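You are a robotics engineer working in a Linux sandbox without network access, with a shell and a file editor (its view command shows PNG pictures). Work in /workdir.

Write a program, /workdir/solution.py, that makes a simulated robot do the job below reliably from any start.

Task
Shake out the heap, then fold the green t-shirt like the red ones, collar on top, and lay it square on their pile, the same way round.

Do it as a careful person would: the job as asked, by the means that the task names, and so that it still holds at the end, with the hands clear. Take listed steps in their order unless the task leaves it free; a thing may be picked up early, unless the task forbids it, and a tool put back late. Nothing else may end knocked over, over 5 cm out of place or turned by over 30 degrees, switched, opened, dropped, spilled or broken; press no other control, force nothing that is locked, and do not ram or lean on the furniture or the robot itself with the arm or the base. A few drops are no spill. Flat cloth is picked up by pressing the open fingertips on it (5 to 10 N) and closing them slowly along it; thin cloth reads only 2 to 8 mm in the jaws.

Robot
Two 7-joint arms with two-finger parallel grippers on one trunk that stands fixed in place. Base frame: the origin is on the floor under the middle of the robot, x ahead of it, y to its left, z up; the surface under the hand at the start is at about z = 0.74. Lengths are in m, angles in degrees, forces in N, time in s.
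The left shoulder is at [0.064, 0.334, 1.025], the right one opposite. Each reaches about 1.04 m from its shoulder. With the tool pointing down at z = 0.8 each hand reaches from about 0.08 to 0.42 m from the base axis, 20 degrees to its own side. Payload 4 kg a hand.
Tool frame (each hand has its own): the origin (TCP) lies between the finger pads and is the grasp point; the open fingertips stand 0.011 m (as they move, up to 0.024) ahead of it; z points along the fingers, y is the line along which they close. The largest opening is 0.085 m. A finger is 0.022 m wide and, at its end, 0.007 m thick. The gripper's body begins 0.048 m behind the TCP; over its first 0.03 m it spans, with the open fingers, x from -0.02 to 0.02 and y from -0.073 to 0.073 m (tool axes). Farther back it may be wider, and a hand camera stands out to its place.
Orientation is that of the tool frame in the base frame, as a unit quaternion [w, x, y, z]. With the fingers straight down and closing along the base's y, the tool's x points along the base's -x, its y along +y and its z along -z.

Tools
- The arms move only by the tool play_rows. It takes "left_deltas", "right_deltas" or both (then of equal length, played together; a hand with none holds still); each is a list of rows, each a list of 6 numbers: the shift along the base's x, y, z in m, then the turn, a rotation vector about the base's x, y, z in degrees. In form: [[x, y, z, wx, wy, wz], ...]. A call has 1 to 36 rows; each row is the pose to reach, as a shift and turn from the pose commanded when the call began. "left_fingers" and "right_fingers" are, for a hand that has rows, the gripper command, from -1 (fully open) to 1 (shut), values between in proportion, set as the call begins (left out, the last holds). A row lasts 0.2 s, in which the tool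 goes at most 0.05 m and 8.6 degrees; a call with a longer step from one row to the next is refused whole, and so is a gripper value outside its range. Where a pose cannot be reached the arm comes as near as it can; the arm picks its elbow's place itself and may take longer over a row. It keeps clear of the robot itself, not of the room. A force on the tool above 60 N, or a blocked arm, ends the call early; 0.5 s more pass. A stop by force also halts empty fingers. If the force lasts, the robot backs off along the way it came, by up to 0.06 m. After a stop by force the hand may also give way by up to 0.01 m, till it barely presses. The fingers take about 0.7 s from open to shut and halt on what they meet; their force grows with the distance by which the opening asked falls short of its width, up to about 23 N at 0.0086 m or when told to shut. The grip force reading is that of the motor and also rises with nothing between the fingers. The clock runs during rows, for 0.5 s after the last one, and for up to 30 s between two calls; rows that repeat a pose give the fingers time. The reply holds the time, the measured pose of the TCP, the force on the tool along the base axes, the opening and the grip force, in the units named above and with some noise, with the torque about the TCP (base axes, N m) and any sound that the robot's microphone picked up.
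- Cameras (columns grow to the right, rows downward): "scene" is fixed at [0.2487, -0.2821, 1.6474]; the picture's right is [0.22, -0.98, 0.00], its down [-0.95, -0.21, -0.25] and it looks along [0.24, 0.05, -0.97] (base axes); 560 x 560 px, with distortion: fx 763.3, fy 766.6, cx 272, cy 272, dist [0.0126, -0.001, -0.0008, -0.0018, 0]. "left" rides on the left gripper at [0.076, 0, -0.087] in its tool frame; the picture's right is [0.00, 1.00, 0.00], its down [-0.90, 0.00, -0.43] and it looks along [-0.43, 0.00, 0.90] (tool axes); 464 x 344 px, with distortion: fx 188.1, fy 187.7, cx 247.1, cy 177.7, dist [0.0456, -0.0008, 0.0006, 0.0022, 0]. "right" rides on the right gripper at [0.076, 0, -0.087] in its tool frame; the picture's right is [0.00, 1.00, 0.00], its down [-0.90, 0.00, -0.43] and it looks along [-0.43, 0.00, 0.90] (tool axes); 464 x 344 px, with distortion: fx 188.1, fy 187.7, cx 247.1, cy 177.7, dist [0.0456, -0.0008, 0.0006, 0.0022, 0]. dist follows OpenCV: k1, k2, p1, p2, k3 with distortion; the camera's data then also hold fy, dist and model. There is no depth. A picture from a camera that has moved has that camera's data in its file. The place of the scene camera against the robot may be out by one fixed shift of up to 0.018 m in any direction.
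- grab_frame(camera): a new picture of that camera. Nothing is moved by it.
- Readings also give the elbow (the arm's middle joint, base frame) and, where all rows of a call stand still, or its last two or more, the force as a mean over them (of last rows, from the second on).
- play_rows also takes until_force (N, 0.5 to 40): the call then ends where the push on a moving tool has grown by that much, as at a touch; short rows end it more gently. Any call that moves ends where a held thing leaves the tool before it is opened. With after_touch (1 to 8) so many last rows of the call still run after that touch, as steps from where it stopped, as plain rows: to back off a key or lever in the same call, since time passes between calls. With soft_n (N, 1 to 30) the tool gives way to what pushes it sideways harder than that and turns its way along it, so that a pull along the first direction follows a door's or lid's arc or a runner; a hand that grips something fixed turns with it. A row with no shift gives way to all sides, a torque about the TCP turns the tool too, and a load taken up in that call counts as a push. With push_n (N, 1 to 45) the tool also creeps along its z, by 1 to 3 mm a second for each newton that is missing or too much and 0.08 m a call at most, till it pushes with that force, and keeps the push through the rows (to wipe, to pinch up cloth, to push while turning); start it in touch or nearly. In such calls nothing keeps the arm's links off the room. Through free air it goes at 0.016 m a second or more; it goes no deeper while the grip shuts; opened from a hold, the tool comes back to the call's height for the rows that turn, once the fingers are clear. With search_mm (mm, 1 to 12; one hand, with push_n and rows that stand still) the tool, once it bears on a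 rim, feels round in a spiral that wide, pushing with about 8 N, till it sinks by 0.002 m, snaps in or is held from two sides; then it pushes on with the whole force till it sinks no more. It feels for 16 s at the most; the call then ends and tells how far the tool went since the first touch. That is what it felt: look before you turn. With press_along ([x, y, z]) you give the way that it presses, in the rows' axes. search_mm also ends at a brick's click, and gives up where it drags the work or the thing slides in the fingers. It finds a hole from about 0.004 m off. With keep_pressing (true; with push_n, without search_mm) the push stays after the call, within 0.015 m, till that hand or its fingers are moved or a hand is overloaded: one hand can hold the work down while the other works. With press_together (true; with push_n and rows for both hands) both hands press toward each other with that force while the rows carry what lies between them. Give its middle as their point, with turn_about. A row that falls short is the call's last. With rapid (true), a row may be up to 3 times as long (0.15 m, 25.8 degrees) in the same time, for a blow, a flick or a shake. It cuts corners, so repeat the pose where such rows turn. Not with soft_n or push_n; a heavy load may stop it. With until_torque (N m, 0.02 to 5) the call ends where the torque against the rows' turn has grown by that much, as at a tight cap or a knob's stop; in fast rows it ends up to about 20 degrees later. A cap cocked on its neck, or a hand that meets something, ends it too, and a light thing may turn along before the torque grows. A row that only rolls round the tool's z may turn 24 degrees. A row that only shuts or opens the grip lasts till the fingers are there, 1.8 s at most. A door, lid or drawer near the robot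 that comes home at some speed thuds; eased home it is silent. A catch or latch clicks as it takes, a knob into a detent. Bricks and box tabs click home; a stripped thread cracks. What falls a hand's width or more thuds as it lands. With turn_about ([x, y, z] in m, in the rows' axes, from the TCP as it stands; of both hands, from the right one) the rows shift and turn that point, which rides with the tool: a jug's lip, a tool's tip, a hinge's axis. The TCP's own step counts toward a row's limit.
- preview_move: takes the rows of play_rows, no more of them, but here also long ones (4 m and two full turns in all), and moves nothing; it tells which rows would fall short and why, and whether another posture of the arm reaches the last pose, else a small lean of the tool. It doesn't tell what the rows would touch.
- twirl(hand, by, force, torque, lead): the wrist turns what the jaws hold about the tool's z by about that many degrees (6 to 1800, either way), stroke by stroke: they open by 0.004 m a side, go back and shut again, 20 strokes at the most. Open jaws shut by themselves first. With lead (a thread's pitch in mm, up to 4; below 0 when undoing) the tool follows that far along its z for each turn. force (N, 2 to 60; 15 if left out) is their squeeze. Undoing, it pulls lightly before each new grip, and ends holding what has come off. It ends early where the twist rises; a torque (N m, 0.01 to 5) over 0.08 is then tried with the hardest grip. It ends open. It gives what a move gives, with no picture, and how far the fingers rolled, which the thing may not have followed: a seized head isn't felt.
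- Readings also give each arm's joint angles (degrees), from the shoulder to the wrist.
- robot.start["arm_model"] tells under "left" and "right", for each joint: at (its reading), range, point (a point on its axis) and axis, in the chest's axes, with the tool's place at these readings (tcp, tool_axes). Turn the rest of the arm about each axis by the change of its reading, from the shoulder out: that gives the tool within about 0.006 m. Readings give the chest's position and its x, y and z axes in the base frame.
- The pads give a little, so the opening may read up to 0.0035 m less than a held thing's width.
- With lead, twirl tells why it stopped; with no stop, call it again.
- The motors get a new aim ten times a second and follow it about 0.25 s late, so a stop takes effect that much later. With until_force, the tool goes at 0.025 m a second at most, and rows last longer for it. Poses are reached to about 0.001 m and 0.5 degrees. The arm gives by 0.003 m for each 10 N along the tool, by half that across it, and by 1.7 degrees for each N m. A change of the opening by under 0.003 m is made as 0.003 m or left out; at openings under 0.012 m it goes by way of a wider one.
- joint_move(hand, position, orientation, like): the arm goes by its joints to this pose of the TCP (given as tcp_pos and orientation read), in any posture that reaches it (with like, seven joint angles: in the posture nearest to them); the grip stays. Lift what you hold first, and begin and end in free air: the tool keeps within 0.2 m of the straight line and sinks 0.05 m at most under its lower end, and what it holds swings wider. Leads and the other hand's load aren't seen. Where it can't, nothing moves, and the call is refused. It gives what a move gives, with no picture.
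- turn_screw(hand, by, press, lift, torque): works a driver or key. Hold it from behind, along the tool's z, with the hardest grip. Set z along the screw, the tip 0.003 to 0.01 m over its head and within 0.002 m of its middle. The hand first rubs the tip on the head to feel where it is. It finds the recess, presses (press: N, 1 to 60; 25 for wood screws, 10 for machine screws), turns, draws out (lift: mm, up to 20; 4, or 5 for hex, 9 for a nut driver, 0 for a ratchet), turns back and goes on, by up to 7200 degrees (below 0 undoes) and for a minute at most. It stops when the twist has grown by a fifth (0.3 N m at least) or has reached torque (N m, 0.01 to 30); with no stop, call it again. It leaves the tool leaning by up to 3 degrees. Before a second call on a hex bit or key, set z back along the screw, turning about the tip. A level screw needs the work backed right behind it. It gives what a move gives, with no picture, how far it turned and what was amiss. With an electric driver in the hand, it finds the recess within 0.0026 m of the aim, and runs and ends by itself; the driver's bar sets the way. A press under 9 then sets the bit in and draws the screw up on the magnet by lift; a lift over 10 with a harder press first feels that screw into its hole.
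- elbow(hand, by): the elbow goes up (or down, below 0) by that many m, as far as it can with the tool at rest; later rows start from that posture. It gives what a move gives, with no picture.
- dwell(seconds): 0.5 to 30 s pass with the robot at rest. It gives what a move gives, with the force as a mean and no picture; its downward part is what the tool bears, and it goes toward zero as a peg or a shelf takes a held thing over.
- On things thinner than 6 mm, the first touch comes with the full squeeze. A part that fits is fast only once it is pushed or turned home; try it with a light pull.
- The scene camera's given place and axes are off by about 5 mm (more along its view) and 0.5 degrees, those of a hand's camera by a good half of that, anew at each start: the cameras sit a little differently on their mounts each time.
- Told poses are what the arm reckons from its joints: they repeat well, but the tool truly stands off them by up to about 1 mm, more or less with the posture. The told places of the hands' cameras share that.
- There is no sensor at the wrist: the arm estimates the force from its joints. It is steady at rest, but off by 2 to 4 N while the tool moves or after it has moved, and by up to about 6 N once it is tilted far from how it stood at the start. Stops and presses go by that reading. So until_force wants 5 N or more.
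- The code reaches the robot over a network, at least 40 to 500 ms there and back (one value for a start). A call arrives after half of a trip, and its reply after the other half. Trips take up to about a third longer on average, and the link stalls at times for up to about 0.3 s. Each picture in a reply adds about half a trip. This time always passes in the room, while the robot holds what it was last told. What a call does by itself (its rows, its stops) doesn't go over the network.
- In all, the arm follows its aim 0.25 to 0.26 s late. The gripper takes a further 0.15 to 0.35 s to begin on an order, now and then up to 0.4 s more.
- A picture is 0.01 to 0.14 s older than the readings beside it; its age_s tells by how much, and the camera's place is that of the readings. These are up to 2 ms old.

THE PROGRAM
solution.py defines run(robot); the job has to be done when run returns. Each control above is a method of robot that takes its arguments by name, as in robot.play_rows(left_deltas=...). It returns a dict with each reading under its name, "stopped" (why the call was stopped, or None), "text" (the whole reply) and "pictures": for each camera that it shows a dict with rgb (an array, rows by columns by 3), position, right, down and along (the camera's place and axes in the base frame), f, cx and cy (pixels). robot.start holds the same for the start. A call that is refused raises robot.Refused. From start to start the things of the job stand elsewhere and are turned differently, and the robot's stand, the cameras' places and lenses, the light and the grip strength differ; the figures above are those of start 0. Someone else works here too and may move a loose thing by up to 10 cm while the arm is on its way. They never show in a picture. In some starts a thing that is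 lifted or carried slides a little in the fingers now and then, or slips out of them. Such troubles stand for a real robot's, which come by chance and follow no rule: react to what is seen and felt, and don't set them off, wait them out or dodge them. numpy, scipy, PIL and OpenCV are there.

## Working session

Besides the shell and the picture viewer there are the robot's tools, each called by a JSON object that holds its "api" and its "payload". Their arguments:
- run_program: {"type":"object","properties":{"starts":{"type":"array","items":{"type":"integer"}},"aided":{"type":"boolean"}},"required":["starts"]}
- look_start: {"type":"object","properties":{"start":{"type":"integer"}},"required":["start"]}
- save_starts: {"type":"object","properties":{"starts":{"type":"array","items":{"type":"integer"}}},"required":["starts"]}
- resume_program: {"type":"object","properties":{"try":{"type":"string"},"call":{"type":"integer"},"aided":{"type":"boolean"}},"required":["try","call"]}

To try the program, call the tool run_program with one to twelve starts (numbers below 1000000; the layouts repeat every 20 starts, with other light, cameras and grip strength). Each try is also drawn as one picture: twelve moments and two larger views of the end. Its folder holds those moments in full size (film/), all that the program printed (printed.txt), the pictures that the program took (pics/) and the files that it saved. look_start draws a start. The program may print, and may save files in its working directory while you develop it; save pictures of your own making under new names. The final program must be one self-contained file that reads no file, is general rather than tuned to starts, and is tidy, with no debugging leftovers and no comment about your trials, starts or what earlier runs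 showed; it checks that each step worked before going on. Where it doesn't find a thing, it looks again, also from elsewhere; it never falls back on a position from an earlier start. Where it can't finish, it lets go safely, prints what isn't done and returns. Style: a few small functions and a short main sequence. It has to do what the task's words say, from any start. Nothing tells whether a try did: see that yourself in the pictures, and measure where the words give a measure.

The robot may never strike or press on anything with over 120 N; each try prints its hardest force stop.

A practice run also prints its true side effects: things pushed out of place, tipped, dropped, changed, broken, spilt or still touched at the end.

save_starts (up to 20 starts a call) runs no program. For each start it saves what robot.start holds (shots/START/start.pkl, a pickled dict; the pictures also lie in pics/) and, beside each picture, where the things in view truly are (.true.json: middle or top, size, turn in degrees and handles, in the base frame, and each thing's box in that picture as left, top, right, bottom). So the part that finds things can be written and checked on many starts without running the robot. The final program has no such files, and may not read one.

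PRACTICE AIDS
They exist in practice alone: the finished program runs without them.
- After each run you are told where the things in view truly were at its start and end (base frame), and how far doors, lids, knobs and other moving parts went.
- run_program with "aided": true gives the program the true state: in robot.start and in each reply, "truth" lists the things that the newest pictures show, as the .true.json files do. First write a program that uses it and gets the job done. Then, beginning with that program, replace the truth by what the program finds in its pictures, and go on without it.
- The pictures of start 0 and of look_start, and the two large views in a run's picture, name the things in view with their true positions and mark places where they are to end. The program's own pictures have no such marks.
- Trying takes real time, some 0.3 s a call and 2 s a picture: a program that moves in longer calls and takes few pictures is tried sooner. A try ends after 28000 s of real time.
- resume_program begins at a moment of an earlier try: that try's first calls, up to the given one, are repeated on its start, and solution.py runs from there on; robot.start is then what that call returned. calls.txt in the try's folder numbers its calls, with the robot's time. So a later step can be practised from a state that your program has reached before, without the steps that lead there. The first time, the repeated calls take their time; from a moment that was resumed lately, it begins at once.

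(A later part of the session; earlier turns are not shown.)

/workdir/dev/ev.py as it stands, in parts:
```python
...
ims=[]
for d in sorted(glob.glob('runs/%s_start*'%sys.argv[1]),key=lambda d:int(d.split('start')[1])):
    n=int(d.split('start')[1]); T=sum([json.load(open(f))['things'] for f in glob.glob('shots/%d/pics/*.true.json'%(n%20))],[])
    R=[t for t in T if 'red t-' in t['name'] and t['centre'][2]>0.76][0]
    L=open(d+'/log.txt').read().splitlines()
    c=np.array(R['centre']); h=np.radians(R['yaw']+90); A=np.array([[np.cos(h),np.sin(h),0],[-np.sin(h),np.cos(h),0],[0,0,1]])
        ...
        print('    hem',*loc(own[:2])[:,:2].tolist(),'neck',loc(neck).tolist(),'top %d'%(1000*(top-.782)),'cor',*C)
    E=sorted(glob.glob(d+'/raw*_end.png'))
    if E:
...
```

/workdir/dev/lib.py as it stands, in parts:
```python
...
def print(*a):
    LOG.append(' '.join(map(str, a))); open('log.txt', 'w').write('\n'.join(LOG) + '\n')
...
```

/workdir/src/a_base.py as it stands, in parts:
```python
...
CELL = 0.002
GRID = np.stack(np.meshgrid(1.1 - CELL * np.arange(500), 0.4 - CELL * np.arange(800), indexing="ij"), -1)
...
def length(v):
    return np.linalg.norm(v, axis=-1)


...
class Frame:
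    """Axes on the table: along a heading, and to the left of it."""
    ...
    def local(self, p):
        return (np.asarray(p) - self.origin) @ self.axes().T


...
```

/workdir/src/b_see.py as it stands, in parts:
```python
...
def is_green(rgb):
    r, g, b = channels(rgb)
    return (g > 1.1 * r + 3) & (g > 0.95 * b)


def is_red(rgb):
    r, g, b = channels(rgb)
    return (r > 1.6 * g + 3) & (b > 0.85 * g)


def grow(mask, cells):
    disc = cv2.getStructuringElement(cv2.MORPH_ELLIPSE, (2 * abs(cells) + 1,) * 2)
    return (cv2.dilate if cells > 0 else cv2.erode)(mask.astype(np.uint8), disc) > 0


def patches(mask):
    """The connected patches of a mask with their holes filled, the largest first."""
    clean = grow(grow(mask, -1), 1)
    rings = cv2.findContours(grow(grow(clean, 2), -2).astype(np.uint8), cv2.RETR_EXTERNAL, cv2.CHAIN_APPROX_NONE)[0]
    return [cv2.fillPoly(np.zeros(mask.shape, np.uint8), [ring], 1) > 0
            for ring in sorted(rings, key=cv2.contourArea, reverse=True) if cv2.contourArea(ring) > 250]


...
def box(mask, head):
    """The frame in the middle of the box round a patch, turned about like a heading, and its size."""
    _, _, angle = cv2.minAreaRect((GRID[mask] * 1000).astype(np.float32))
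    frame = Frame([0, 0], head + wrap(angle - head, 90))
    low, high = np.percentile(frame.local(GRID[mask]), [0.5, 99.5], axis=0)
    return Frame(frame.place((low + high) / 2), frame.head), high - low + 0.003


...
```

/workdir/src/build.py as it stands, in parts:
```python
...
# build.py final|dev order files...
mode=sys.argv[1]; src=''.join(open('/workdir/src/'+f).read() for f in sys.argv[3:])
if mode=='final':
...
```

```bash
cd /workdir; cat > dev/tneat.py <<'EOF'
import sys,glob,re,cv2,numpy as np
g={}; exec(''.join(l for f in ('a_base.py','b_see.py') for l in open('/workdir/src/'+f) if '#dbg' not in l),g); globals().update({k:v for k,v in g.items() if k[0]!='_'})
for d in sum([sorted(glob.glob('runs/%s_start*'%r)) for r in sys.argv[1:]],[]):
    E=sorted(glob.glob(d+'/raw*_end.png'))
    if not E: continue
    p=[l for l in open(d+'/log.txt') if l.startswith('pile [')][-1]; v=[float(x) for x in re.findall(r'-?\d+\.\d*',p)]
    pile=Frame(v[:2],v[2]); out=[]
    for f in E[-3:]:
        rgb=cv2.imread(f)[...,::-1]; mask=patches(is_green(rgb))[0]; q=pile.local(GRID[mask])
        light=rgb.sum(-1,dtype=float); pale=pile.local(GRID[grow(mask,-5)&(light>1.5*np.median(light[mask]))])
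        out.append('(%d %3.0f %3.0f)'%(len(pale),*(1000*pale.mean(0))))
    bulge=[]
    for way in (180,270,0,90):
        c=Frame(pile.origin,pile.head+way).local(GRID[mask]); prof=[c[abs(c[:,1]-a)<0.005,0].max(initial=-1) for a in np.arange(-.08,.081,.01)]; bulge.append(c[:,0].max()-np.median(prof))
    red=(is_red(rgb)&~grow(mask,7)&(length(GRID-pile.origin)<0.22)).sum()
    print(d[5:],'fill %.2f'%(len(q)*CELL**2/np.ptp(q,axis=0).prod()),'bulge',(1000*np.array(bulge)).round(),'mid %.0f'%(500*(q[:,1].min()+q[:,1].max())),*out,'red',red,'turn %.1f'%(box(mask,pile.head)[0].head-pile.head))
EOF
python dev/tneat.py 023 018
```

```text
023_start24 fill 0.75 bulge [7. 5. 8. 6.] mid -2 (24  -5 -55) (0 nan nan) (13   5 -72) red 0 turn -1.7
023_start26 fill 0.80 bulge [8. 3. 2. 2.] mid -3 (0 nan nan) (0 nan nan) (0 nan nan) red 0 turn -0.9
023_start29 fill 0.80 bulge [4. 1. 7. 2.] mid 2 (3  -2 -50) (1  -1 -103) (0 nan nan) red 0 turn 1.2
023_start30 fill 0.92 bulge [7. 2. 2. 3.] mid 2 (14 -16 -48) (1 -58 -102) (1079 -46  -8) red 0 turn -1.2
023_start31 fill 0.91 bulge [ 5.  1. 10.  2.] mid 5 (1074 -31  16) (975 -35 -43) (1080 -34  -4) red 0 turn -1.4
023_start33 fill 0.78 bulge [ 6.  1. 11.  3.] mid -3 (0 nan nan) (0 nan nan) (0 nan nan) red 0 turn 1.5
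023_start34 fill 0.91 bulge [9. 1. 6. 2.] mid 6 (1090 -40  21) (999 -43 -37) (1078 -43  -1) red 0 turn 0.3
023_start35 fill 0.76 bulge [ 3.  1. 11.  1.] mid 2 (0 nan nan) (0 nan nan) (0 nan nan) red 0 turn 0.4
023_start36 fill 0.92 bulge [3. 1. 3. 2.] mid 3 (21 -26 -35) (809 -30 -30) (1059 -30   8) red 0 turn -0.4
023_start37 fill 0.80 bulge [4. 2. 8. 1.] mid -4 (0 nan nan) (0 nan nan) (0 nan nan) red 0 turn -0.4
023_start38 fill 0.80 bulge [6. 1. 9. 2.] mid 1 (37  -9 -35) (38  -9 -65) (36  -6 -55) red 0 turn -0.1
023_start39 fill 0.91 bulge [2. 2. 9. 3.] mid 1 (1046 -25  14) (916 -27 -41) (997 -27  -5) red 0 turn 0.5
018_start0 fill 0.90 bulge [ 5.  2. 12.  1.] mid 0 (1125 -31  13) (1023 -37 -21) (1250 -40  -1) red 0 turn 2.7
018_start1 fill 0.77 bulge [2. 3. 5. 1.] mid -1 (0 nan nan) (0 nan nan) (0 nan nan) red 0 turn -1.1
018_start12 fill 0.82 bulge [ 0.  6. 12. 12.] mid -1 (1239 -26  -1) red 0 turn 7.4
018_start13 fill 0.76 bulge [7. 1. 7. 5.] mid -3 (21   2 -60) (8  -0 -91) (9   1 -70) red 0 turn 0.8
018_start2 fill 0.85 bulge [ 0.  8. 10.  8.] mid -6 (1314 -19 -10) red 0 turn -2.9
018_start3 fill 0.75 bulge [ 6.  1. 14.  2.] mid -3 (0 nan nan) (0 nan nan) (0 nan nan) red 0 turn 2.8
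018_start4 fill 0.84 bulge [ 1.  7. 10. 11.] mid 2 (1219 -16  -4) red 0 turn 0.2
018_start5 fill 0.88 bulge [3. 5. 9. 5.] mid 2 (1105 -28  16) (1012 -31 -22) (950 -32   0) red 0 turn 1.8
018_start7 fill 0.84 bulge [ 5. 11. 11.  2.] mid -1 (1203 -27   3) (1079 -37 -20) (1170 -32   7) red 0 turn 1.3
018_start8 fill 0.78 bulge [ 2. 16.  8. 26.] mid 25 (1368 -31   7) red 0 turn -0.9
018_start9 fill 0.75 bulge [10.  1. 15.  1.] mid -1 (0 nan nan) (0 nan nan) (0 nan nan) red 0 turn 1.4/workdir/dev/tneat.py:11: RuntimeWarning: Mean of empty slice.
  out.append('(%d %3.0f %3.0f)'%(len(pale),*(1000*pale.mean(0))))
numpy/_core/_methods.py:136: RuntimeWarning: invalid value encountered in divide
  ret = um.true_divide(
```

```bash
cd /workdir/src; wc -l *.py; cat a_base.py b_see.py
```

```text
   177 a_base.py
   222 b_see.py
    11 build.py
   195 c_act.py
   128 d_exp.py
    83 d_fold.py
    55 e_res.py
   171 old_a_base_018.py
   221 old_b_see_018.py
   170 old_c_act_013.py
   176 old_c_act_018.py
   108 old_d_exp_013.py
    97 old_d_exp_016.py
   128 old_d_exp_018.py
    18 p_ph2.py
    61 p_phantom.py
    11 p_prev.py
    47 z_dbg.py
  2079 total
"""Shake out the green t-shirt, fold it like the red ones and lay it on their pile."""
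from contextlib import suppress

import cv2
import numpy as np
from scipy import ndimage
from scipy.spatial import cKDTree
from scipy.spatial.transform import Rotation

# The robot.
HANDS = ("left", "right")
SHOULDER = {"left": np.array([0.064, 0.334, 1.025]), "right": np.array([0.064, -0.334, 1.025])}
UPPER_ARM, FOREARM, HAND = 0.421, 0.314, 0.334
FINGERTIP = np.array([0, 0, 0.024])
CAMERA = np.array([0.076, 0, -0.087])
DOWN = Rotation.from_quat([0, 1, 0, 0])
REACH = 0.92

# The table, and the grid on which it is seen from above.
TABLE = 0.74
CELL = 0.002
GRID = np.stack(np.meshgrid(1.1 - CELL * np.arange(500), 0.4 - CELL * np.arange(800), indexing="ij"), -1)


class Mishap(Exception):
    """A step did not come out as it should."""


# ---------------------------------------------------------------- geometry

def unit(angle):
    return np.array([np.cos(np.radians(angle)), np.sin(np.radians(angle))])


def heading(v):
    return float(np.degrees(np.arctan2(v[1], v[0])))


def wrap(angle, period=360):
    return (angle + period / 2) % period - period / 2


def length(v):
    return np.linalg.norm(v, axis=-1)


def toward(p, q, by):
    return p + by * (q - p) / length(q - p)


class Frame:
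    """Axes on the table: along a heading, and to the left of it."""

    def __init__(self, origin, head):
        self.origin, self.head = np.array(origin, float), head

    def axes(self):
        return np.array([unit(self.head), unit(self.head + 90)])

    def place(self, q):
        return self.origin + np.asarray(q) @ self.axes()

    def local(self, p):
        return (np.asarray(p) - self.origin) @ self.axes().T


# ---------------------------------------------------------------- the arms
# A pose is [x, y, height over the table] of the fingertips, the hand's yaw, and its lean along x and y.

def rotation(q):
    return (Rotation.from_rotvec([q[5], -q[4], 0], degrees=True)
            * Rotation.from_euler("z", q[3], degrees=True) * DOWN)


def bearing(hand, xy):
    return heading(xy - SHOULDER[hand][:2])


def least_lean(hand, xy, height, way):
    """The least lean of the hand toward a heading with which the arm reaches a place."""
    lean = np.radians(np.arange(0, 76))
    axis = np.c_[np.outer(np.sin(lean), unit(way)), -np.cos(lean)]
    wrist = np.r_[xy, TABLE + height] - SHOULDER[hand] - HAND * axis
    far = length(wrist)
    bend = np.arccos(np.clip((far ** 2 + FOREARM ** 2 - UPPER_ARM ** 2) / (2 * far * FOREARM), -1, 1))
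    flex = np.arctan2(wrist[:, 2], length(wrist[:, :2])) - bend + np.pi / 2 - lean
    return float(np.argmin(np.maximum(far - 0.678, 0) + np.maximum(flex - np.radians(100), 0)))


def pose(hand, xy, height, yaw=None, lean=0, way=None):
    """A pose within the arm's reach; left to itself the hand leans outward with its camera on top."""
    out = bearing(hand, np.asarray(xy))
    way = out if way is None else way
    yaw = way + 180 if yaw is None else np.clip(yaw, out + 15, out + 330)
    return np.r_[xy, height, yaw, max(lean, least_lean(hand, xy, height, way)) * unit(way)]


def command(gap):
    return 1 - 2 * gap / 0.085


class Arms:
    """The robot's controls in terms of poses."""

    def __init__(self, robot):
        self.robot, self.state = robot, robot.start

    def tool(self, hand):
        w, x, y, z = self.state[hand + "_orientation"]
        return np.array(self.state[hand + "_tcp_pos"]), Rotation.from_quat([x, y, z, w])

    def pose(self, hand):
        tcp, turn = self.tool(hand)
        tip, axis = tcp + turn.apply(FINGERTIP) - [0, 0, TABLE], turn.apply([0, 0, 1])
        lean = np.degrees(np.arccos(np.clip(-axis[2], -1, 1))) * unit(heading(axis))
        spin = Rotation.from_rotvec([-lean[1], lean[0], 0], degrees=True) * turn
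        middle = bearing(hand, tip[:2]) + 172
        return np.r_[tip, middle + wrap(heading(spin.apply([-1, 0, 0])) - middle), lean]

    def gap(self, hand):
        return self.state[hand + "_finger_gap"]

    def play(self, **orders):
        self.state = self.robot.play_rows(**orders)
        return self.state["stopped"]

    def rows(self, hand, poses):
        tcp, turn = self.tool(hand)
        return [np.r_[q[:3] + [0, 0, TABLE] - rotation(q).apply(FINGERTIP) - tcp,
                      (rotation(q) * turn.inv()).as_rotvec(degrees=True)].tolist() for q in poses]

    def move(self, ways, speed=1.0, gap=None):
        """Take the hands together through their lists of poses. A speed of 1 is the fastest plain one."""
        legs = {h: np.array([self.pose(h), *way]) for h, way in ways.items()}
        steps = [np.diff(q, axis=0) for q in legs.values()]
        cost = np.max([np.maximum(length(d[:, :3]) / 0.045, length(d[:, 3:]) / 8) for d in steps], 0) + 1e-6
        clock = np.r_[0, np.cumsum(np.ceil(cost / speed))]
        ticks = np.arange(1, clock[-1] + 1)
        path = {h: np.array([np.interp(ticks, clock, c) for c in q.T]).T for h, q in legs.items()}
        extra = {} if gap is None else {h + "_fingers": command(gap) for h in ways}
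        for i in range(0, len(ticks), 36):
            rows = {h + "_deltas": self.rows(h, q[i:i + 36]) for h, q in path.items()}
            stopped = self.play(**rows, **extra, rapid=bool(speed > 1))
            miss = max(length(self.pose(h)[:3] - q[i:i + 36][-1, :3]) for h, q in path.items())
            if stopped or miss > 0.012: note("  move", list(ways), "speed", speed, "miss %.3f" % miss, stopped, [self.state[h + "_joint angles"] for h in ways], "")  #dbg
            if speed > 1 and (stopped or miss > 0.012):
                return self.move({h: way[-1:] for h, way in ways.items()})
            if stopped or miss > 0.04:
                raise Mishap(stopped or "an arm fell short")

    def park(self, poses):
        """Go to poses high over the table, and there set right any arm whose elbow or wrist has strayed."""
        self.move({h: [q] for h, q in poses.items()}, 2.2)
        for hand, q in poses.items():
            joints, out = np.array(self.state[hand + "_joint angles"]), bearing(hand, q[:2])
            like = ([-out, 10, 0, 90, 0, 80, out + 180 - q[3]] if hand == "left"
                    else [out - 25, 20, -30, 60, 15, 100, q[3] - out - 190])
            if joints[5] < 0 or abs(joints[2] - like[2]) > (30 if hand == "left" else 15):
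                with suppress(self.robot.Refused):
                    self.state = self.robot.joint_move(hand=hand, like=np.round(like).tolist(),
                                                       position=self.state[hand + "_tcp_pos"],
                                                       orientation=self.state[hand + "_orientation"])
                note("  reset", hand, joints, self.state[hand + "_joint angles"])  #dbg

    def lower(self, poses):
        """Go slowly down to poses, or until a hand touches something."""
        self.play(**{h + "_deltas": self.rows(h, np.linspace(self.pose(h), q, 5)[1:]) for h, q in poses.items()},
                  until_force=10)
        if self.state["stopped"]: note("  lower", self.state["stopped"])  #dbg

    def fingers(self, hands, gap, rows=1, **orders):
        self.play(**{h + "_deltas": [[0] * 6] * rows for h in hands},
                  **{h + "_fingers": command(gap) for h in hands}, **orders)

    def picture(self, hand):
        return self.robot.grab_frame(camera=hand)["pictures"][hand]


# ---------------------------------------------------------------- seeing

def project(pic, points):
    q = (points - pic["position"]) @ np.array([pic["right"], pic["down"], pic["along"]]).T
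    x, y = (np.clip(q[..., k] / np.maximum(q[..., 2], 1e-3), -3, 3) for k in (0, 1))
    k1, k2, p1, p2, _ = pic["dist"]
    r2 = x * x + y * y
    gain = 1 + k1 * r2 + k2 * r2 * r2
    return (pic["cx"] + pic["f"] * (x * gain + 2 * p1 * x * y + p2 * (r2 + 2 * x * x)),
            pic["cy"] + pic["fy"] * (y * gain + p1 * (r2 + 2 * y * y) + 2 * p2 * x * y))


def plan_view(arms, hand, height):
    """A hand camera's picture laid on the grid, and how steeply it sees each cell (0: not at all)."""
    pic = arms.picture(hand)
    tcp, turn = arms.tool(hand)
    finger_row = project(pic, tcp + turn.apply([0.013, 0, 0.026]))[1]
    coarse = GRID[2::5, 2::5]
    cells = np.dstack([coarse, np.full(coarse.shape[:2], TABLE + height)])
    rays = pic["position"] - cells
    u, v, steep = (cv2.resize(c.astype(np.float32), None, fx=5, fy=5)
                   for c in (*project(pic, cells), rays[..., 2] / length(rays)))
    seen = (u > 1) & (u < pic["rgb"].shape[1] - 2) & (v > 1) & (v < finger_row)
    return cv2.remap(pic["rgb"], u, v, cv2.INTER_LINEAR) * seen[..., None], steep * seen


def channels(rgb):
    return cv2.GaussianBlur(rgb.astype(np.float32), (0, 0), 0.8).transpose(2, 0, 1)


def is_green(rgb):
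    r, g, b = channels(rgb)
    return (g > 1.1 * r + 3) & (g > 0.95 * b)


def is_red(rgb):
    r, g, b = channels(rgb)
    return (r > 1.6 * g + 3) & (b > 0.85 * g)


def grow(mask, cells):
    disc = cv2.getStructuringElement(cv2.MORPH_ELLIPSE, (2 * abs(cells) + 1,) * 2)
    return (cv2.dilate if cells > 0 else cv2.erode)(mask.astype(np.uint8), disc) > 0


def patches(mask):
    """The connected patches of a mask with their holes filled, the largest first."""
    clean = grow(grow(mask, -1), 1)
    rings = cv2.findContours(grow(grow(clean, 2), -2).astype(np.uint8), cv2.RETR_EXTERNAL, cv2.CHAIN_APPROX_NONE)[0]
    return [cv2.fillPoly(np.zeros(mask.shape, np.uint8), [ring], 1) > 0
            for ring in sorted(rings, key=cv2.contourArea, reverse=True) if cv2.contourArea(ring) > 250]


def viewpoint(hand, xy, height, yaw=None):
    """A pose from which the hand's camera has a place in the middle of its free view."""
    q, shoulder = pose(hand, xy, height, yaw), SHOULDER[hand][:2]
    for _ in range(6):
        eye, ray = rotation(q).apply([CAMERA - FINGERTIP, [-0.11, 0, 1]])
        spot = q[:2] + (xy - q[:2] - eye[:2] + ray[:2] * (height + eye[2]) / ray[2]) / 2
        q = pose(hand, toward(shoulder, spot, max(length(spot - shoulder), 0.38)), height, yaw)
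    return q


def rest(hand):
    return pose(hand, [0.42, 0.24], 0.3, 140) if hand == "left" else pose(hand, [0.42, -0.55], 0.3, 150)


def outline(mask):
    """Border points of a patch, with their outward normals."""
    ring = max(cv2.findContours(mask.astype(np.uint8), cv2.RETR_EXTERNAL, cv2.CHAIN_APPROX_NONE)[0], key=len)[:, 0]
    p = ndimage.gaussian_filter1d(GRID[ring[:, 1], ring[:, 0]], 1.5, axis=0, mode="wrap")
    t = np.roll(p, -3, 0) - np.roll(p, 3, 0)
    normal = np.c_[t[:, 1], -t[:, 0]] / (length(t)[:, None] + 1e-9)
    return p + normal * CELL / 2, normal


# One half of the flat shirt, as (down from the collar, out from the middle).
NECK, SEAM, SLEEVE, CUFF, ARMPIT, HEM = np.array(
    [(0.015, 0), (0.043, 0.139), (0.106, 0.254), (0.192, 0.207), (0.178, 0.158), (0.418, 0.155)])
HALF = np.array([NECK, (0.011, 0.03), (0, 0.054), (0.012, 0.062), SEAM, SLEEVE, CUFF, ARMPIT, HEM, (HEM[0], 0)])


def pattern():
    """Points a centimetre apart round the flat shirt, with their outward normals."""
    ring = np.r_[HALF, HALF[-2::-1] * [1, -1]]
    run = np.r_[0, np.cumsum(length(np.diff(ring, axis=0)))]
    s = np.linspace(0, run[-1], int(run[-1] / 0.01), endpoint=False)
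    before, points, after = (np.array([np.interp((s + d) % run[-1], run, c) for c in ring.T]).T
                             for d in (-0.005, 0, 0.005))
    t = after - before
    return points, np.c_[-t[:, 1], t[:, 0]] / length(t)[:, None]


PATTERN, NORMALS = pattern()


class Shirt(Frame):
    """The flat shirt's pattern drawn onto a patch's border: from the collar toward the hem."""

    def __init__(self, origin, head, border, body):
        super().__init__(origin, head)
        for reach in (0.025, 0.02, 0.015, 0.012, 0.01, 0.01):
            p, n, middle = self.place(PATTERN), NORMALS @ self.axes(), self.place([0.2, 0])
            off, k = border.query(np.c_[p, 0.02 * n])
            arm, weight = p - middle, np.exp(-(off / reach) ** 2)
            slope = np.c_[n, arm[:, 0] * n[:, 1] - arm[:, 1] * n[:, 0]]
            error = ((border.data[k, :2] - p) * n).sum(1)
            step = np.linalg.solve(slope.T * weight @ slope + np.diag([0.1, 0.1, 0.003]), slope.T @ (weight * error))
            self.head += np.degrees(step[2])
            self.origin = middle + step[:2] - 0.2 * unit(self.head)
        off, _ = border.query(np.c_[self.place(PATTERN), 0.02 * NORMALS @ self.axes()])
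        self.match = np.exp(-(off / 0.016) ** 2)
        self.outside = np.mean([cv2.pointPolygonTest(PATTERN.astype(np.float32), tuple(q), False) < 0
                                for q in self.local(body)])

    def flat_at(self, q, radius=0.05):
        """How well the border follows the pattern round one of its points, from 0 to 1."""
        return float(self.match[length(PATTERN - q) < radius].mean())


def fit_shirt(mask):
    p, n = outline(mask)
    border = cKDTree(np.c_[p, 0.02 * n])
    corner, votes = p.mean(0) - 0.5, []
    for head in range(0, 360, 5):
        axes = Frame([0, 0], head).axes()
        i, j = np.nonzero(n[::3] @ (NORMALS @ axes).T > 0.95)
        origins = p[::3][i] - PATTERN[j] @ axes - corner
        count = ndimage.gaussian_filter(np.histogram2d(*origins.T, 125, [[0, 1], [0, 1]])[0], 1)
        peak = np.array(np.unravel_index(count.argmax(), count.shape))
        votes.append((count.max(), head, corner + (peak + 0.5) / 125))
    votes.sort(key=lambda v: -v[0])
    fits = [Shirt(origin, head, border, GRID[mask][::20]) for _, head, origin in votes[:24]]
    return max(fits, key=lambda s: s.match.mean() - 0.5 * s.outside)


def survey(arms, xy, height=0.003):
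    """Look at the green shirt from above until all of it has been seen; gives its patch and the picture."""
    search = [(0.55, -0.25), (0.55, -0.8), (0.75, -0.5), (0.35, -0.5), (0.5, 0.0)]
    rgb, steep = np.zeros(GRID.shape[:2] + (3,), np.uint8), np.zeros(GRID.shape[:2])
    for _ in range(6):
        arms.park({"left": rest("left"), "right": viewpoint("right", np.array(xy), 0.44, 180)})
        new_rgb, new_steep = plan_view(arms, "right", height)
        rgb[new_steep > steep] = new_rgb[new_steep > steep]
        steep = np.maximum(steep, new_steep)
        found = patches(is_green(rgb))
        show(arms, rgb, "survey")  #dbg
        if found:
            cut = found[0] & grow(steep == 0, 4)
            if not cut.any():
                return found[0], rgb
            edge = GRID[cut]
            xy = (edge[np.argmax(length(edge - xy))] + xy) / 2
        elif search:
            xy = search.pop(0)
    raise Mishap("the green shirt is not in sight")


def sharpest_corner(mask, rgb, avoid):
    """The corner that stands out most, if it can be over the free table. The pale print counts as cloth."""
    r, _, b = channels(rgb)
    mask = patches(mask | (grow(mask, 8) & (b > 0.8 * r) & (r > 0)))[0]
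    p, _ = outline(mask)
    blunt = cKDTree(GRID[mask]).query_ball_point(p, 0.025, return_length=True) - 600 * length(p - GRID[mask].mean(0))
    blunt += 3000 * np.maximum(p[:, 1] + 0.15, 0)
    for spot in avoid:
        blunt += 500 * (length(p - spot) < 0.09)
    return p[np.argmin(blunt)]


def print_shows(shirt, mask, rgb):
    chest = (np.abs(shirt.local(GRID) - [0.17, 0]) < [0.07, 0.06]).all(-1)
    light = rgb.sum(-1, dtype=float)
    return (chest & mask & (light > 1.5 * np.median(light[mask]))).sum() > 100


def within(mask, corner, inset):
    """A spot a little inside a corner of a patch, and the heading that leads in."""
    cloth = GRID[mask]
    inside = cloth[length(cloth - corner) < 0.05].mean(0)
    return toward(corner, inside, inset), heading(inside - corner)


def farthest(mask, way, near=None, radius=0.08):
    cloth = GRID[mask]
    if near is not None:
        off = length(cloth - near)
        cloth = cloth[off < max(radius, off.min() + 0.02)]
    return cloth[np.argmax(cloth @ unit(way))]


def box(mask, head):
    """The frame in the middle of the box round a patch, turned about like a heading, and its size."""
    _, _, angle = cv2.minAreaRect((GRID[mask] * 1000).astype(np.float32))
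    frame = Frame([0, 0], head + wrap(angle - head, 90))
    low, high = np.percentile(frame.local(GRID[mask]), [0.5, 99.5], axis=0)
    return Frame(frame.place((low + high) / 2), frame.head), high - low + 0.003


PILE_HEIGHT = 0.04


def find_pile(arms, xy=(0.47, 0.0)):
    """The frame of the pile's top shirt, headed toward its collar."""
    search = [(0.55, 0.15), (0.55, -0.15), (0.35, 0.0), (0.7, 0.0)]
    for _ in range(7):
        arms.park({"left": viewpoint("left", np.array(xy), 0.42, 170)})
        rgb, steep = plan_view(arms, "left", PILE_HEIGHT)
        show(arms, rgb, "pile")  #dbg
        found = [m for m in patches(is_red(rgb)) if m.sum() * CELL ** 2 > 0.012]
        if not found:
            xy = search.pop(0) if search else xy
            continue
        mask = min(found, key=lambda m: length(GRID[m].mean(0) - xy))
        pile, size = box(mask, 10)
        note("pile", pile.origin, pile.head, size)  #dbg
        if length(pile.origin - xy) < 0.06 and not (mask & grow(steep == 0, 4)).any():
            return pile
        xy = pile.origin
    raise Mishap("the pile is not in sight")
```

```bash
cd /workdir/src; cat c_act.py d_fold.py
```

```text
# ---------------------------------------------------------------- handling cloth

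def pinch_pose(hand, xy, pleat, height=0.0):
    """The pose that pinches up a pleat along about that heading with both fingertips on the cloth."""
    out = bearing(hand, xy)
    if least_lean(hand, xy, height + 0.05, out) <= 2:
        return pose(hand, xy, height, out + 172 + wrap(pleat - out - 172, 180))
    way = min(np.arange(out - 40, out + 41, 5),
              key=lambda w: abs(wrap(w - pleat, 180)) + 1.5 * least_lean(hand, xy, height, w))
    return pose(hand, xy, height, way=way)


def raised(q, by):
    return q + [0, 0, by, 0, 0, 0]


def above(hand, q, by=0.1):
    return pose(hand, q[:2], q[2] + by, q[3], length(q[4:]), heading(q[4:]) if length(q[4:]) > 3 else None)


def pinch(arms, poses, gap=0.036):
    """Press the open fingertips on the cloth and close them along it."""
    poses = {h: raised(q, 0.007 + 0.011 * np.sin(np.radians(length(q[4:])))) for h, q in poses.items()}
    mark(*[q[:2] for q in poses.values()])  #dbg
    arms.move({h: [above(h, q, 0.09)] for h, q in poses.items()}, 2.2, gap)
    arms.lower(poses)
    press = dict(push_n=7, press_along=[0, 0, -1])
    for _ in range(4):
        arms.fingers(poses, gap, 6, **press)
        if all(arms.state[h + "_force"][2] > 4.5 for h in poses):
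            break
    say(arms, "pressed")  #dbg
    arms.fingers(poses, 0, **press)
    say(arms, "shut")  #dbg
    check_hold(arms, poses)


def check_hold(arms, hands):
    if any(arms.gap(h) < 0.001 for h in hands):
        raise Mishap("the cloth is not in the fingers")


def let_go(arms, hands, gap=0.04):
    arms.fingers(hands, gap)
    arms.move({h: [above(h, arms.pose(h), 0.08)] for h in hands})


def put_down(arms):
    """After a mishap, let go; what one hand still holds up is first lowered onto the free table."""
    holding = [h for h in HANDS if 0.001 < arms.gap(h) < 0.012 and arms.pose(h)[2] > 0.1][-1:]
    with suppress(Mishap):
        for hand in holding:
            other = HANDS[hand == "left"]
            arms.fingers([other], 0.04)
            arms.move({other: [above(other, arms.pose(other)), rest(other)]})
            arms.move({hand: [pose(hand, LANE.origin, height, arms.pose(hand)[3]) for height in (0.55, 0.12)]})
    with suppress(Mishap):
        let_go(arms, HANDS)


def shake(arms, hands):
    rows = [[0, 0, -dip, 0, 0, 0] for dip in (0.06, 0.06, 0, 0) * 2]
    arms.play(**{h + "_deltas": rows for h in hands}, rapid=True)
    check_hold(arms, hands)


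def held_line(arms):
    """The frame midway between the hands, with the left hand on its left, and their distance."""
    left, right = (arms.pose(h)[:2] for h in HANDS)
    return Frame((left + right) / 2, wrap(heading(right - left) + 90)), length(right - left)


def carry(arms, stops, span, speed=1.0):
    """Take the line held by both hands through stops given as (middle, heading, height)."""
    line, _ = held_line(arms)
    ways = {}
    for hand, side in zip(HANDS, (0.5, -0.5)):
        yaw = arms.pose(hand)[3] - line.head
        ways[hand] = [pose(hand, Frame(xy, head).place([0, side * span]), height, yaw + head)
                      for xy, head, height in stops]
    arms.move(ways, speed)
    check_hold(arms, HANDS)


def hang(arms, xy, head, height, span):
    """Lift what both hands hold, bring it over a place and shake it out."""
    line, _ = held_line(arms)
    carry(arms, [(line.origin, line.head, 0.1),
                 ((line.origin + xy) / 2, (line.head + head) / 2, 0.8 * height), (xy, head, height)], span)
    shake(arms, HANDS)


# ---------------------------------------------------------------- opening the heap

LANE = Frame([0.5, -0.26], -99)
BOARD = Frame([0.33, -0.44], 10)
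HEM_GRIP = HEM - 0.02


def in_reach(xy):
    return length(xy - SHOULDER["left"][:2]) < REACH


def shake_wide(arms, grips):
    """Shake the shirt out between two grips and trail it down; gives where they were put down."""
    pinch(arms, {h: pinch_pose(h, *grip, 0.003) for h, grip in grips.items()})
    span = min(held_line(arms)[1], 0.47)
    y = -0.275 - span / 2
    hang(arms, np.array([0.45, y]), -4, 0.43, span)
    carry(arms, [([x, y], -4, height) for x, height in np.linspace([0.3, 0.33], [0.64, 0.015], 3)], span)
    ends = [arms.pose(h)[:2] for h in HANDS]
    let_go(arms, HANDS)
    return ends


def draw_out(arms, mask, corner):
    """Shake the shirt from one corner, trail it down, and go on with its loose end in the other hand."""
    pinch(arms, {"right": pinch_pose("right", *within(mask, corner, 0.016), 0.004)})
    for run in (0.6, 0.53):
        q = arms.pose("right")
        arms.move({"left": [rest("left")], "right": [above("right", q, 0.18)]})
        arms.move({"right": [pose("right", LANE.origin, 0.57, q[3])]})
        shake(arms, ["right"])
        arms.move({"right": [pose("right", LANE.place([s * run, 0]), height, q[3])
                             for s, height in ((0.05, 0.5), (0.52, 0.25), (1, 0.02))]})
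        check_hold(arms, ["right"])
        arms.move({"left": [viewpoint("left", LANE.place([0.17, 0]), 0.33)]}, 2.2)
        rgb, _ = plan_view(arms, "left", 0.008)
        show(arms, rgb, "strip")  #dbg
        for mask in patches(is_green(rgb))[:1]:
            grip = within(mask, farthest(mask, LANE.head + 180), 0.018)
            note("strip", length(grip[0] - arms.pose("right")[:2]), length(grip[0] - SHOULDER["left"][:2]))  #dbg
            if in_reach(grip[0]):
                return shake_wide(arms, {"left": grip})
    raise Mishap("the shirt's loose end is out of reach")


def wider_grips(mask, ends):
    """The corner that hung lowest between two grips, paired with the one farther from it; left hand first."""
    low = farthest(mask, heading(ends[0] - ends[1]) + 90)
    keep, other = sorted(ends, key=lambda p: -length(p - low))
    corners = [low, farthest(mask, heading(keep - low), keep, 0.06)]
    return [within(mask, p, 0.018) for p in (corners if keep is ends[1] else corners[::-1])]


def hem_grips(shirt, mask):
    """Spots inside the hem's corners, the left hand's first."""
    cloth = GRID[grow(mask, -6)]
    spots = [cloth[np.argmin(length(cloth - shirt.place(HEM_GRIP * [1, side])))] for side in (1, -1)]
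    return sorted(spots, key=lambda p: p @ unit(-80))


def spread(arms, shirt, spots):
    """Hang the shirt from its hem and trail it down along the board, the hem toward the robot."""
    pinch(arms, {h: pinch_pose(h, p, shirt.head + 90, 0.002) for h, p in zip(HANDS, spots)})
    span = held_line(arms)[1]
    hang(arms, BOARD.place([0.2, 0]), BOARD.head, 0.48, span)
    carry(arms, [(BOARD.place([s, 0]), BOARD.head, height)
                 for s, height in np.linspace([0.47, 0.41], [0.025, 0.008], 4)], span)
    say(arms, "laid")  #dbg
    let_go(arms, HANDS)


def lay_flat(arms):
    """Work the shirt open until it lies flat and face up on the board; gives its frame."""
    ends, spreads, missed = [], 0, []
    for _ in range(14):
        mask, rgb = survey(arms, BOARD.place([0.2, 0]))
        shirt = fit_shirt(mask)
        collar = shirt.flat_at(NECK, 0.09)
        hem = min(shirt.flat_at(HEM * [1, side], 0.14) for side in (1, -1)) * (shirt.match.mean() > 0.33)
        face_up = print_shows(shirt, mask, rgb)
        draw(shirt); note("fit m%.2f o%.2f a%.3f top %.2f hem %.2f up %d spreads %d" % (shirt.match.mean(), shirt.outside, mask.sum() * CELL ** 2, collar, hem, face_up, spreads), shirt.origin, round(shirt.head))  #dbg
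        if arms.state["time"] > V["limit"]: raise SystemError("out of time")  #dbg
        if spreads and V.pop("flip", 0): face_up = False  #dbg
        if spreads and face_up and collar > 0.7 and hem > 0.6:
            return shirt
        corner = sharpest_corner(mask, rgb, missed)
        try:
            if spreads and not face_up:
                ends, spreads = draw_out(arms, mask, farthest(mask, BOARD.head + 60)), 0
            elif (hem > 0.45 or spreads) and spreads < 3 and in_reach(hem_grips(shirt, mask)[0]):
                spread(arms, shirt, hem_grips(shirt, mask))
                ends, spreads = [], spreads + 1
            elif ends and in_reach(wider_grips(mask, ends)[0][0]):
                ends = shake_wide(arms, dict(zip(HANDS, wider_grips(mask, ends))))
            else:
                ends, spreads = draw_out(arms, mask, corner), 0
        except Mishap as mishap:
            note("MISHAP", mishap); say(arms, "mishap")  #dbg
            print("Shaking out again:", mishap)
            put_down(arms)
            ends, spreads, missed = [], 0, [corner]
    raise Mishap("the shirt would not lie flat")


# ---------------------------------------------------------------- folding

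FOLDED = np.array([0.229, 0.189])
FOLD_LINE = 0.215
CREASE_GRIP, CREASE_GAP = 0.06, 0.052


def lay_halved(arms, shirt, pile):
    """Lift the shirt by its fold line, so that it hangs double, and trail it onto the pile, chest up."""
    spots = shirt.place([(FOLD_LINE, -0.11), (FOLD_LINE, 0.11)])
    pinch(arms, {h: pinch_pose(h, p, shirt.head + 90, 0.002) for h, p in zip(HANDS, spots)})
    line, span = held_line(arms)
    far, near = pile.place([(0.13, 0.012), (-0.088, 0.012)])
    carry(arms, [(line.origin, line.head, 0.12), (line.origin, line.head, 0.31), (far, pile.head, 0.31)], span)
    say(arms, "hung"); arms.picture("left"); report(arms, pile)  #dbg
    carry(arms, [(far, pile.head, PILE_HEIGHT + 0.22), (near, pile.head, PILE_HEIGHT + 0.012)], span, 0.7)
    let_go(arms, HANDS, 0.035)


def crease(pile, side, out, height):
    """Both hands in a row along one side of the pile (1 left, -1 right), leaning apart.

    The arm that reaches across takes the near end, unless the pile stands too far off for that."""
    far_off = pile.place([0, -0.1])[0] > 0.55
    near, far = HANDS[::-1] if side > 0 or far_off else HANDS
    spots = pile.place([(-0.076, side * out), (0.064, side * out)])
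    lean = np.clip(170 * (pile.origin[0] - 0.353), 0, 24)
    yaw = pile.head + (180 if far_off else 360 if near == "right" else 0)
    poses = {near: pose(near, spots[0], PILE_HEIGHT + height, yaw, lean, pile.head),
             far: pose(far, spots[1], PILE_HEIGHT + height, pile.head + 180)}
    poses[far][4:] -= (24 - lean) * unit(pile.head)
    return poses


def turn_under(arms, pile, side, end):
    """Lift one side by its crease until the flap with the sleeve hangs, and lay it back over the flap."""
    pinch(arms, crease(pile, side, CREASE_GRIP, 0.006), CREASE_GAP)
    stops = [crease(pile, side, out, height) for out, height in ((0.022, 0.075), (-0.09, 0.135), (end, 0.016))]
    arms.move({h: [q[h] for q in stops[:2]] for h in HANDS})
    say(arms, "up"); arms.picture("left")  #dbg
    arms.move({h: [stops[2][h]] for h in HANDS}, 0.7)
    say(arms, "down")  #dbg
    check_hold(arms, HANDS)
    let_go(arms, HANDS, 0.03)


def inspect(arms, pile):
    """How far the shirt's near, right, far and left edge stand out beyond the pile's."""
    arms.park({"left": viewpoint("left", pile.origin, 0.42, 170), "right": rest("right")})
    rgb, _ = plan_view(arms, "left", PILE_HEIGHT + 0.012)
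    show(arms, rgb, "end"); report(arms, pile); mark(*pile.place(np.array([(1, 1), (1, -1), (-1, 1), (-1, -1)]) * FOLDED / 2)); arms.picture("scene")  #dbg
    for mask in patches(is_green(rgb))[:1]:
        cloth = pile.local(GRID[mask])
        edges = np.r_[-cloth.min(0) - FOLDED / 2, cloth.max(0) - FOLDED / 2]
        note("result", (1000 * edges).round())  #dbg
        return edges
    raise Mishap("the shirt is not on the pile")


def fold(arms, shirt, pile):
    lay_halved(arms, shirt, pile)
    inspect(arms, pile)
    for side, end in ((-1, 0.097), (1, 0.079)):
        turn_under(arms, pile, side, end)
        inspect(arms, pile)


def run(robot):
    arms = Arms(robot)
    setup(robot); V.update(limit=420, flip=LAYOUT in FLIP)  #dbg
    for _ in range(3):
        try:
            shirt = lay_flat(arms)
            fold(arms, shirt, find_pile(arms))
            return
        except SystemError: return  #dbg
        except Mishap as mishap:
            note("MISHAP end", mishap); say(arms, "mishap")  #dbg
            print("Starting over:", mishap)
            put_down(arms)
    print("Not done: the green shirt does not lie neatly folded on the pile.")
```

```bash
cd /workdir/src; cat z_dbg.py build.py; cat ../dev/tneat.py; cat ../dev/ev.py; ls /workdir /workdir/dev
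```

```text
import time as _time
_LOG, _D, V = [], {"k": 0, "t0": _time.time()}, {}
np.set_printoptions(precision=3, suppress=True)
_LAYOUTS = LAYOUT_TABLE; FLIP = (17, 19)
def note(*a):
    _LOG.append(" ".join(map(str, a))); open("log.txt", "w").write("\n".join(_LOG) + "\n")
def setup(robot):
    global LAYOUT, LAYOUT_K
    p = np.r_[robot.start["left_tcp_pos"], robot.start["right_tcp_pos"]]
    LAYOUT = int(np.argmin(length(np.array(_LAYOUTS) - p))); LAYOUT_K = ORDER.index(LAYOUT) if LAYOUT in ORDER else LAYOUT
    note("layout", LAYOUT, LAYOUT_K)
def _picture(self, hand):
    r = self.robot.grab_frame(camera=hand); _D["truth"] = r.get("truth") or _D.get("truth")
    return r["pictures"][hand]
Arms.picture = _picture
def truth(log=0):
    for t in _D.get("truth") or []:
        if t["name"].startswith("green"):
            if log: note("   truth", t["own_corners"], t["neck"], t["lies_open"], t["top_z"], t["corners"])
            return t
def _pix(p): return int(round((0.4 - p[1]) / CELL)), int(round((1.1 - p[0]) / CELL))
def show(arms, rgb, tag):
    _D["k"] += 1; _D["im"] = im = rgb[..., ::-1].copy(); _D["name"] = "v%02d_%s.png" % (_D["k"], tag)
    cv2.imwrite("raw%02d_%s.png" % (_D["k"], tag), im)
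    note("view", _D["name"], "t=%.1f" % arms.state["time"])
    g = truth(1)
    if g:
        for q, col in zip(g["own_corners"] + [g["neck"]], [(255, 0, 0)] * 2 + [(0, 255, 255)] * 2 + [(255, 0, 255)]): cv2.circle(im, _pix(q), 3, col, 1)
    cv2.imwrite(_D["name"], im)
def mark(*pts):
    if "im" not in _D: return
    for p in pts: cv2.drawMarker(_D["im"], _pix(p), (0, 0, 255), cv2.MARKER_CROSS, 7)
    cv2.imwrite(_D["name"], _D["im"])
def draw(shirt):
    for q, w in zip(shirt.place(PATTERN), shirt.match): _D["im"][_pix(q)[1] % 500, _pix(q)[0] % 800] = (255, 255, 255) if w > 0.5 else (0, 0, 255)
    cv2.imwrite(_D["name"], _D["im"])
def say(arms, tag):
    l = arms.state
    note(tag, "t=%.1f real=%.0f" % (l["time"], _time.time() - _D["t0"]), *["| %s %s gap %.4f F %s" % (h[0], np.r_[arms.pose(h)[:3].round(3), arms.pose(h)[3:].round(0)].tolist(), l[h + "_finger_gap"], l[h + "_force"]) for h in HANDS], *([np.round(l[h + "_joint angles"]).astype(int).tolist() for h in HANDS] if V.get("joints") else []))
def report(arms, pile):
    T = _D.get("truth") or []
    loc = lambda p: np.c_[1000 * pile.local(np.array(p).reshape(-1, 3)[:, :2]), 1000 * (np.array(p).reshape(-1, 3)[:, 2] - 0.782)].round().astype(int).tolist()
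    for t in T:
        if t["name"].startswith("green"):
            note("  G hem", loc(t["own_corners"][:2]), "slv", loc(t["own_corners"][2:]), "neck", loc(t["neck"])[0], "top", round(1000 * (t["top_z"] - 0.782)), "open", t["lies_open"], "cor", loc(t["corners"]))
    note("  R", *[(loc(t["centre"])[0], round(wrap(t["yaw"] + 90 - pile.head))) for t in T if "red t-shirt" in t["name"]])
import sys,pickle,re
# build.py final|dev order files...
mode=sys.argv[1]; src=''.join(open('/workdir/src/'+f).read() for f in sys.argv[3:])
if mode=='final':
    src=''.join(l for l in src.splitlines(True) if '#dbg' not in l)
else:
    T=[]
    for i in range(20):
        s=pickle.load(open(f'/workdir/shots/{i}/start.pkl','rb')); T.append(list(s['left_tcp_pos'])+list(s['right_tcp_pos']))
    src+='\nORDER = [%s]\n'%sys.argv[2]+open('/workdir/src/z_dbg.py').read().replace('LAYOUT_TABLE',repr(T))
open('/workdir/solution.py','w').write(src); compile(src,'solution.py','exec')
import sys,glob,re,cv2,numpy as np
g={}; exec(''.join(l for f in ('a_base.py','b_see.py') for l in open('/workdir/src/'+f) if '#dbg' not in l),g); globals().update({k:v for k,v in g.items() if k[0]!='_'})
for d in sum([sorted(glob.glob('runs/%s_start*'%r)) for r in sys.argv[1:]],[]):
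    E=sorted(glob.glob(d+'/raw*_end.png'))
    if not E: continue
    p=[l for l in open(d+'/log.txt') if l.startswith('pile [')][-1]; v=[float(x) for x in re.findall(r'-?\d+\.\d*',p)]
    pile=Frame(v[:2],v[2]); out=[]
    for f in E[-3:]:
        rgb=cv2.imread(f)[...,::-1]; mask=patches(is_green(rgb))[0]; q=pile.local(GRID[mask])
        light=rgb.sum(-1,dtype=float); pale=pile.local(GRID[grow(mask,-5)&(light>1.5*np.median(light[mask]))])
        out.append('(%d %3.0f %3.0f)'%(len(pale),*(1000*pale.mean(0))))
    bulge=[]
    for way in (180,270,0,90):
        c=Frame(pile.origin,pile.head+way).local(GRID[mask]); prof=[c[abs(c[:,1]-a)<0.005,0].max(initial=-1) for a in np.arange(-.08,.081,.01)]; bulge.append(c[:,0].max()-np.median(prof))
    red=(is_red(rgb)&~grow(mask,7)&(length(GRID-pile.origin)<0.22)).sum()
    print(d[5:],'fill %.2f'%(len(q)*CELL**2/np.ptp(q,axis=0).prod()),'bulge',(1000*np.array(bulge)).round(),'mid %.0f'%(500*(q[:,1].min()+q[:,1].max())),*out,'red',red,'turn %.1f'%(box(mask,pile.head)[0].head-pile.head))
import sys,re,ast,json,numpy as np,glob,cv2
# ev.py run : the last truth of each start in the frame of the pile as it stood at the start, and a sheet of end views
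ims=[]
for d in sorted(glob.glob('runs/%s_start*'%sys.argv[1]),key=lambda d:int(d.split('start')[1])):
    n=int(d.split('start')[1]); T=sum([json.load(open(f))['things'] for f in glob.glob('shots/%d/pics/*.true.json'%(n%20))],[])
    R=[t for t in T if 'red t-' in t['name'] and t['centre'][2]>0.76][0]
    L=open(d+'/log.txt').read().splitlines()
    c=np.array(R['centre']); h=np.radians(R['yaw']+90); A=np.array([[np.cos(h),np.sin(h),0],[-np.sin(h),np.cos(h),0],[0,0,1]])
    loc=lambda p:(1000*(np.array(p)-[c[0],c[1],0.782])@A.T).round().astype(int)
    gaps=[ '%.1f'%(1000*float(g)) for l in [l for l in L if l.startswith('up')][-2:] for g in re.findall(r'gap (\S+)',l)]
    print(n,'gaps',*gaps,'res',*[l[7:].replace('.','') for l in L if l.startswith('result')][-3:],'fits',sum(l.startswith('fit') for l in L),[l[:60] for l in L if 'MISHAP' in l or l.startswith('  lower')])
    tr=[l for l in L if l.startswith('   truth')]
    if tr:
        own,neck,op,top,cor=ast.literal_eval('['+re.sub(r'(\]|\d) (?=[\[\d])',r'\1,',tr[-1][9:])+']'); C=loc(cor)[:,:2]; C=sorted(C.tolist(),key=lambda q:(q[0]>0,q[1]))
        print('    hem',*loc(own[:2])[:,:2].tolist(),'neck',loc(neck).tolist(),'top %d'%(1000*(top-.782)),'cor',*C)
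    E=sorted(glob.glob(d+'/raw*_end.png'))
    if E:
        im=cv2.imread(E[-1]); s=0.001; u,v=np.meshgrid(np.arange(280),np.arange(300)); P=c[:2]+np.dstack([(150-v)*s,(140-u)*s])@A[:2,:2]
        m=cv2.remap(im,((0.4-P[...,1])/0.002).astype(np.float32),((1.1-P[...,0])/0.002).astype(np.float32),cv2.INTER_CUBIC)
        cv2.rectangle(m,(140-94,150-114),(140+94,150+114),(255,255,255),1); cv2.putText(m,str(n),(3,14),0,0.5,(255,0,0),1); ims.append(m)
while len(ims)%4: ims.append(np.zeros_like(ims[0]))
cv2.imwrite('/tmp/a.png',np.vstack([np.hstack(ims[i:i+4]) for i in range(0,len(ims),4)]))
/workdir:
dev
pics
runs
shots
solution.py
src
start0

/workdir/dev:
e1.py
e2.py
e3.py
e4.py
ev.py
fake.py
fake2.py
feat.py
fit.py
fv.py
kin.py
lg.sh
lib.py
mid.py
mont.py
ph.py
rv.py
sc.py
t2.py
t3.py
tfit.py
tneat.py
tpile.py
tv.py
vis.py
```

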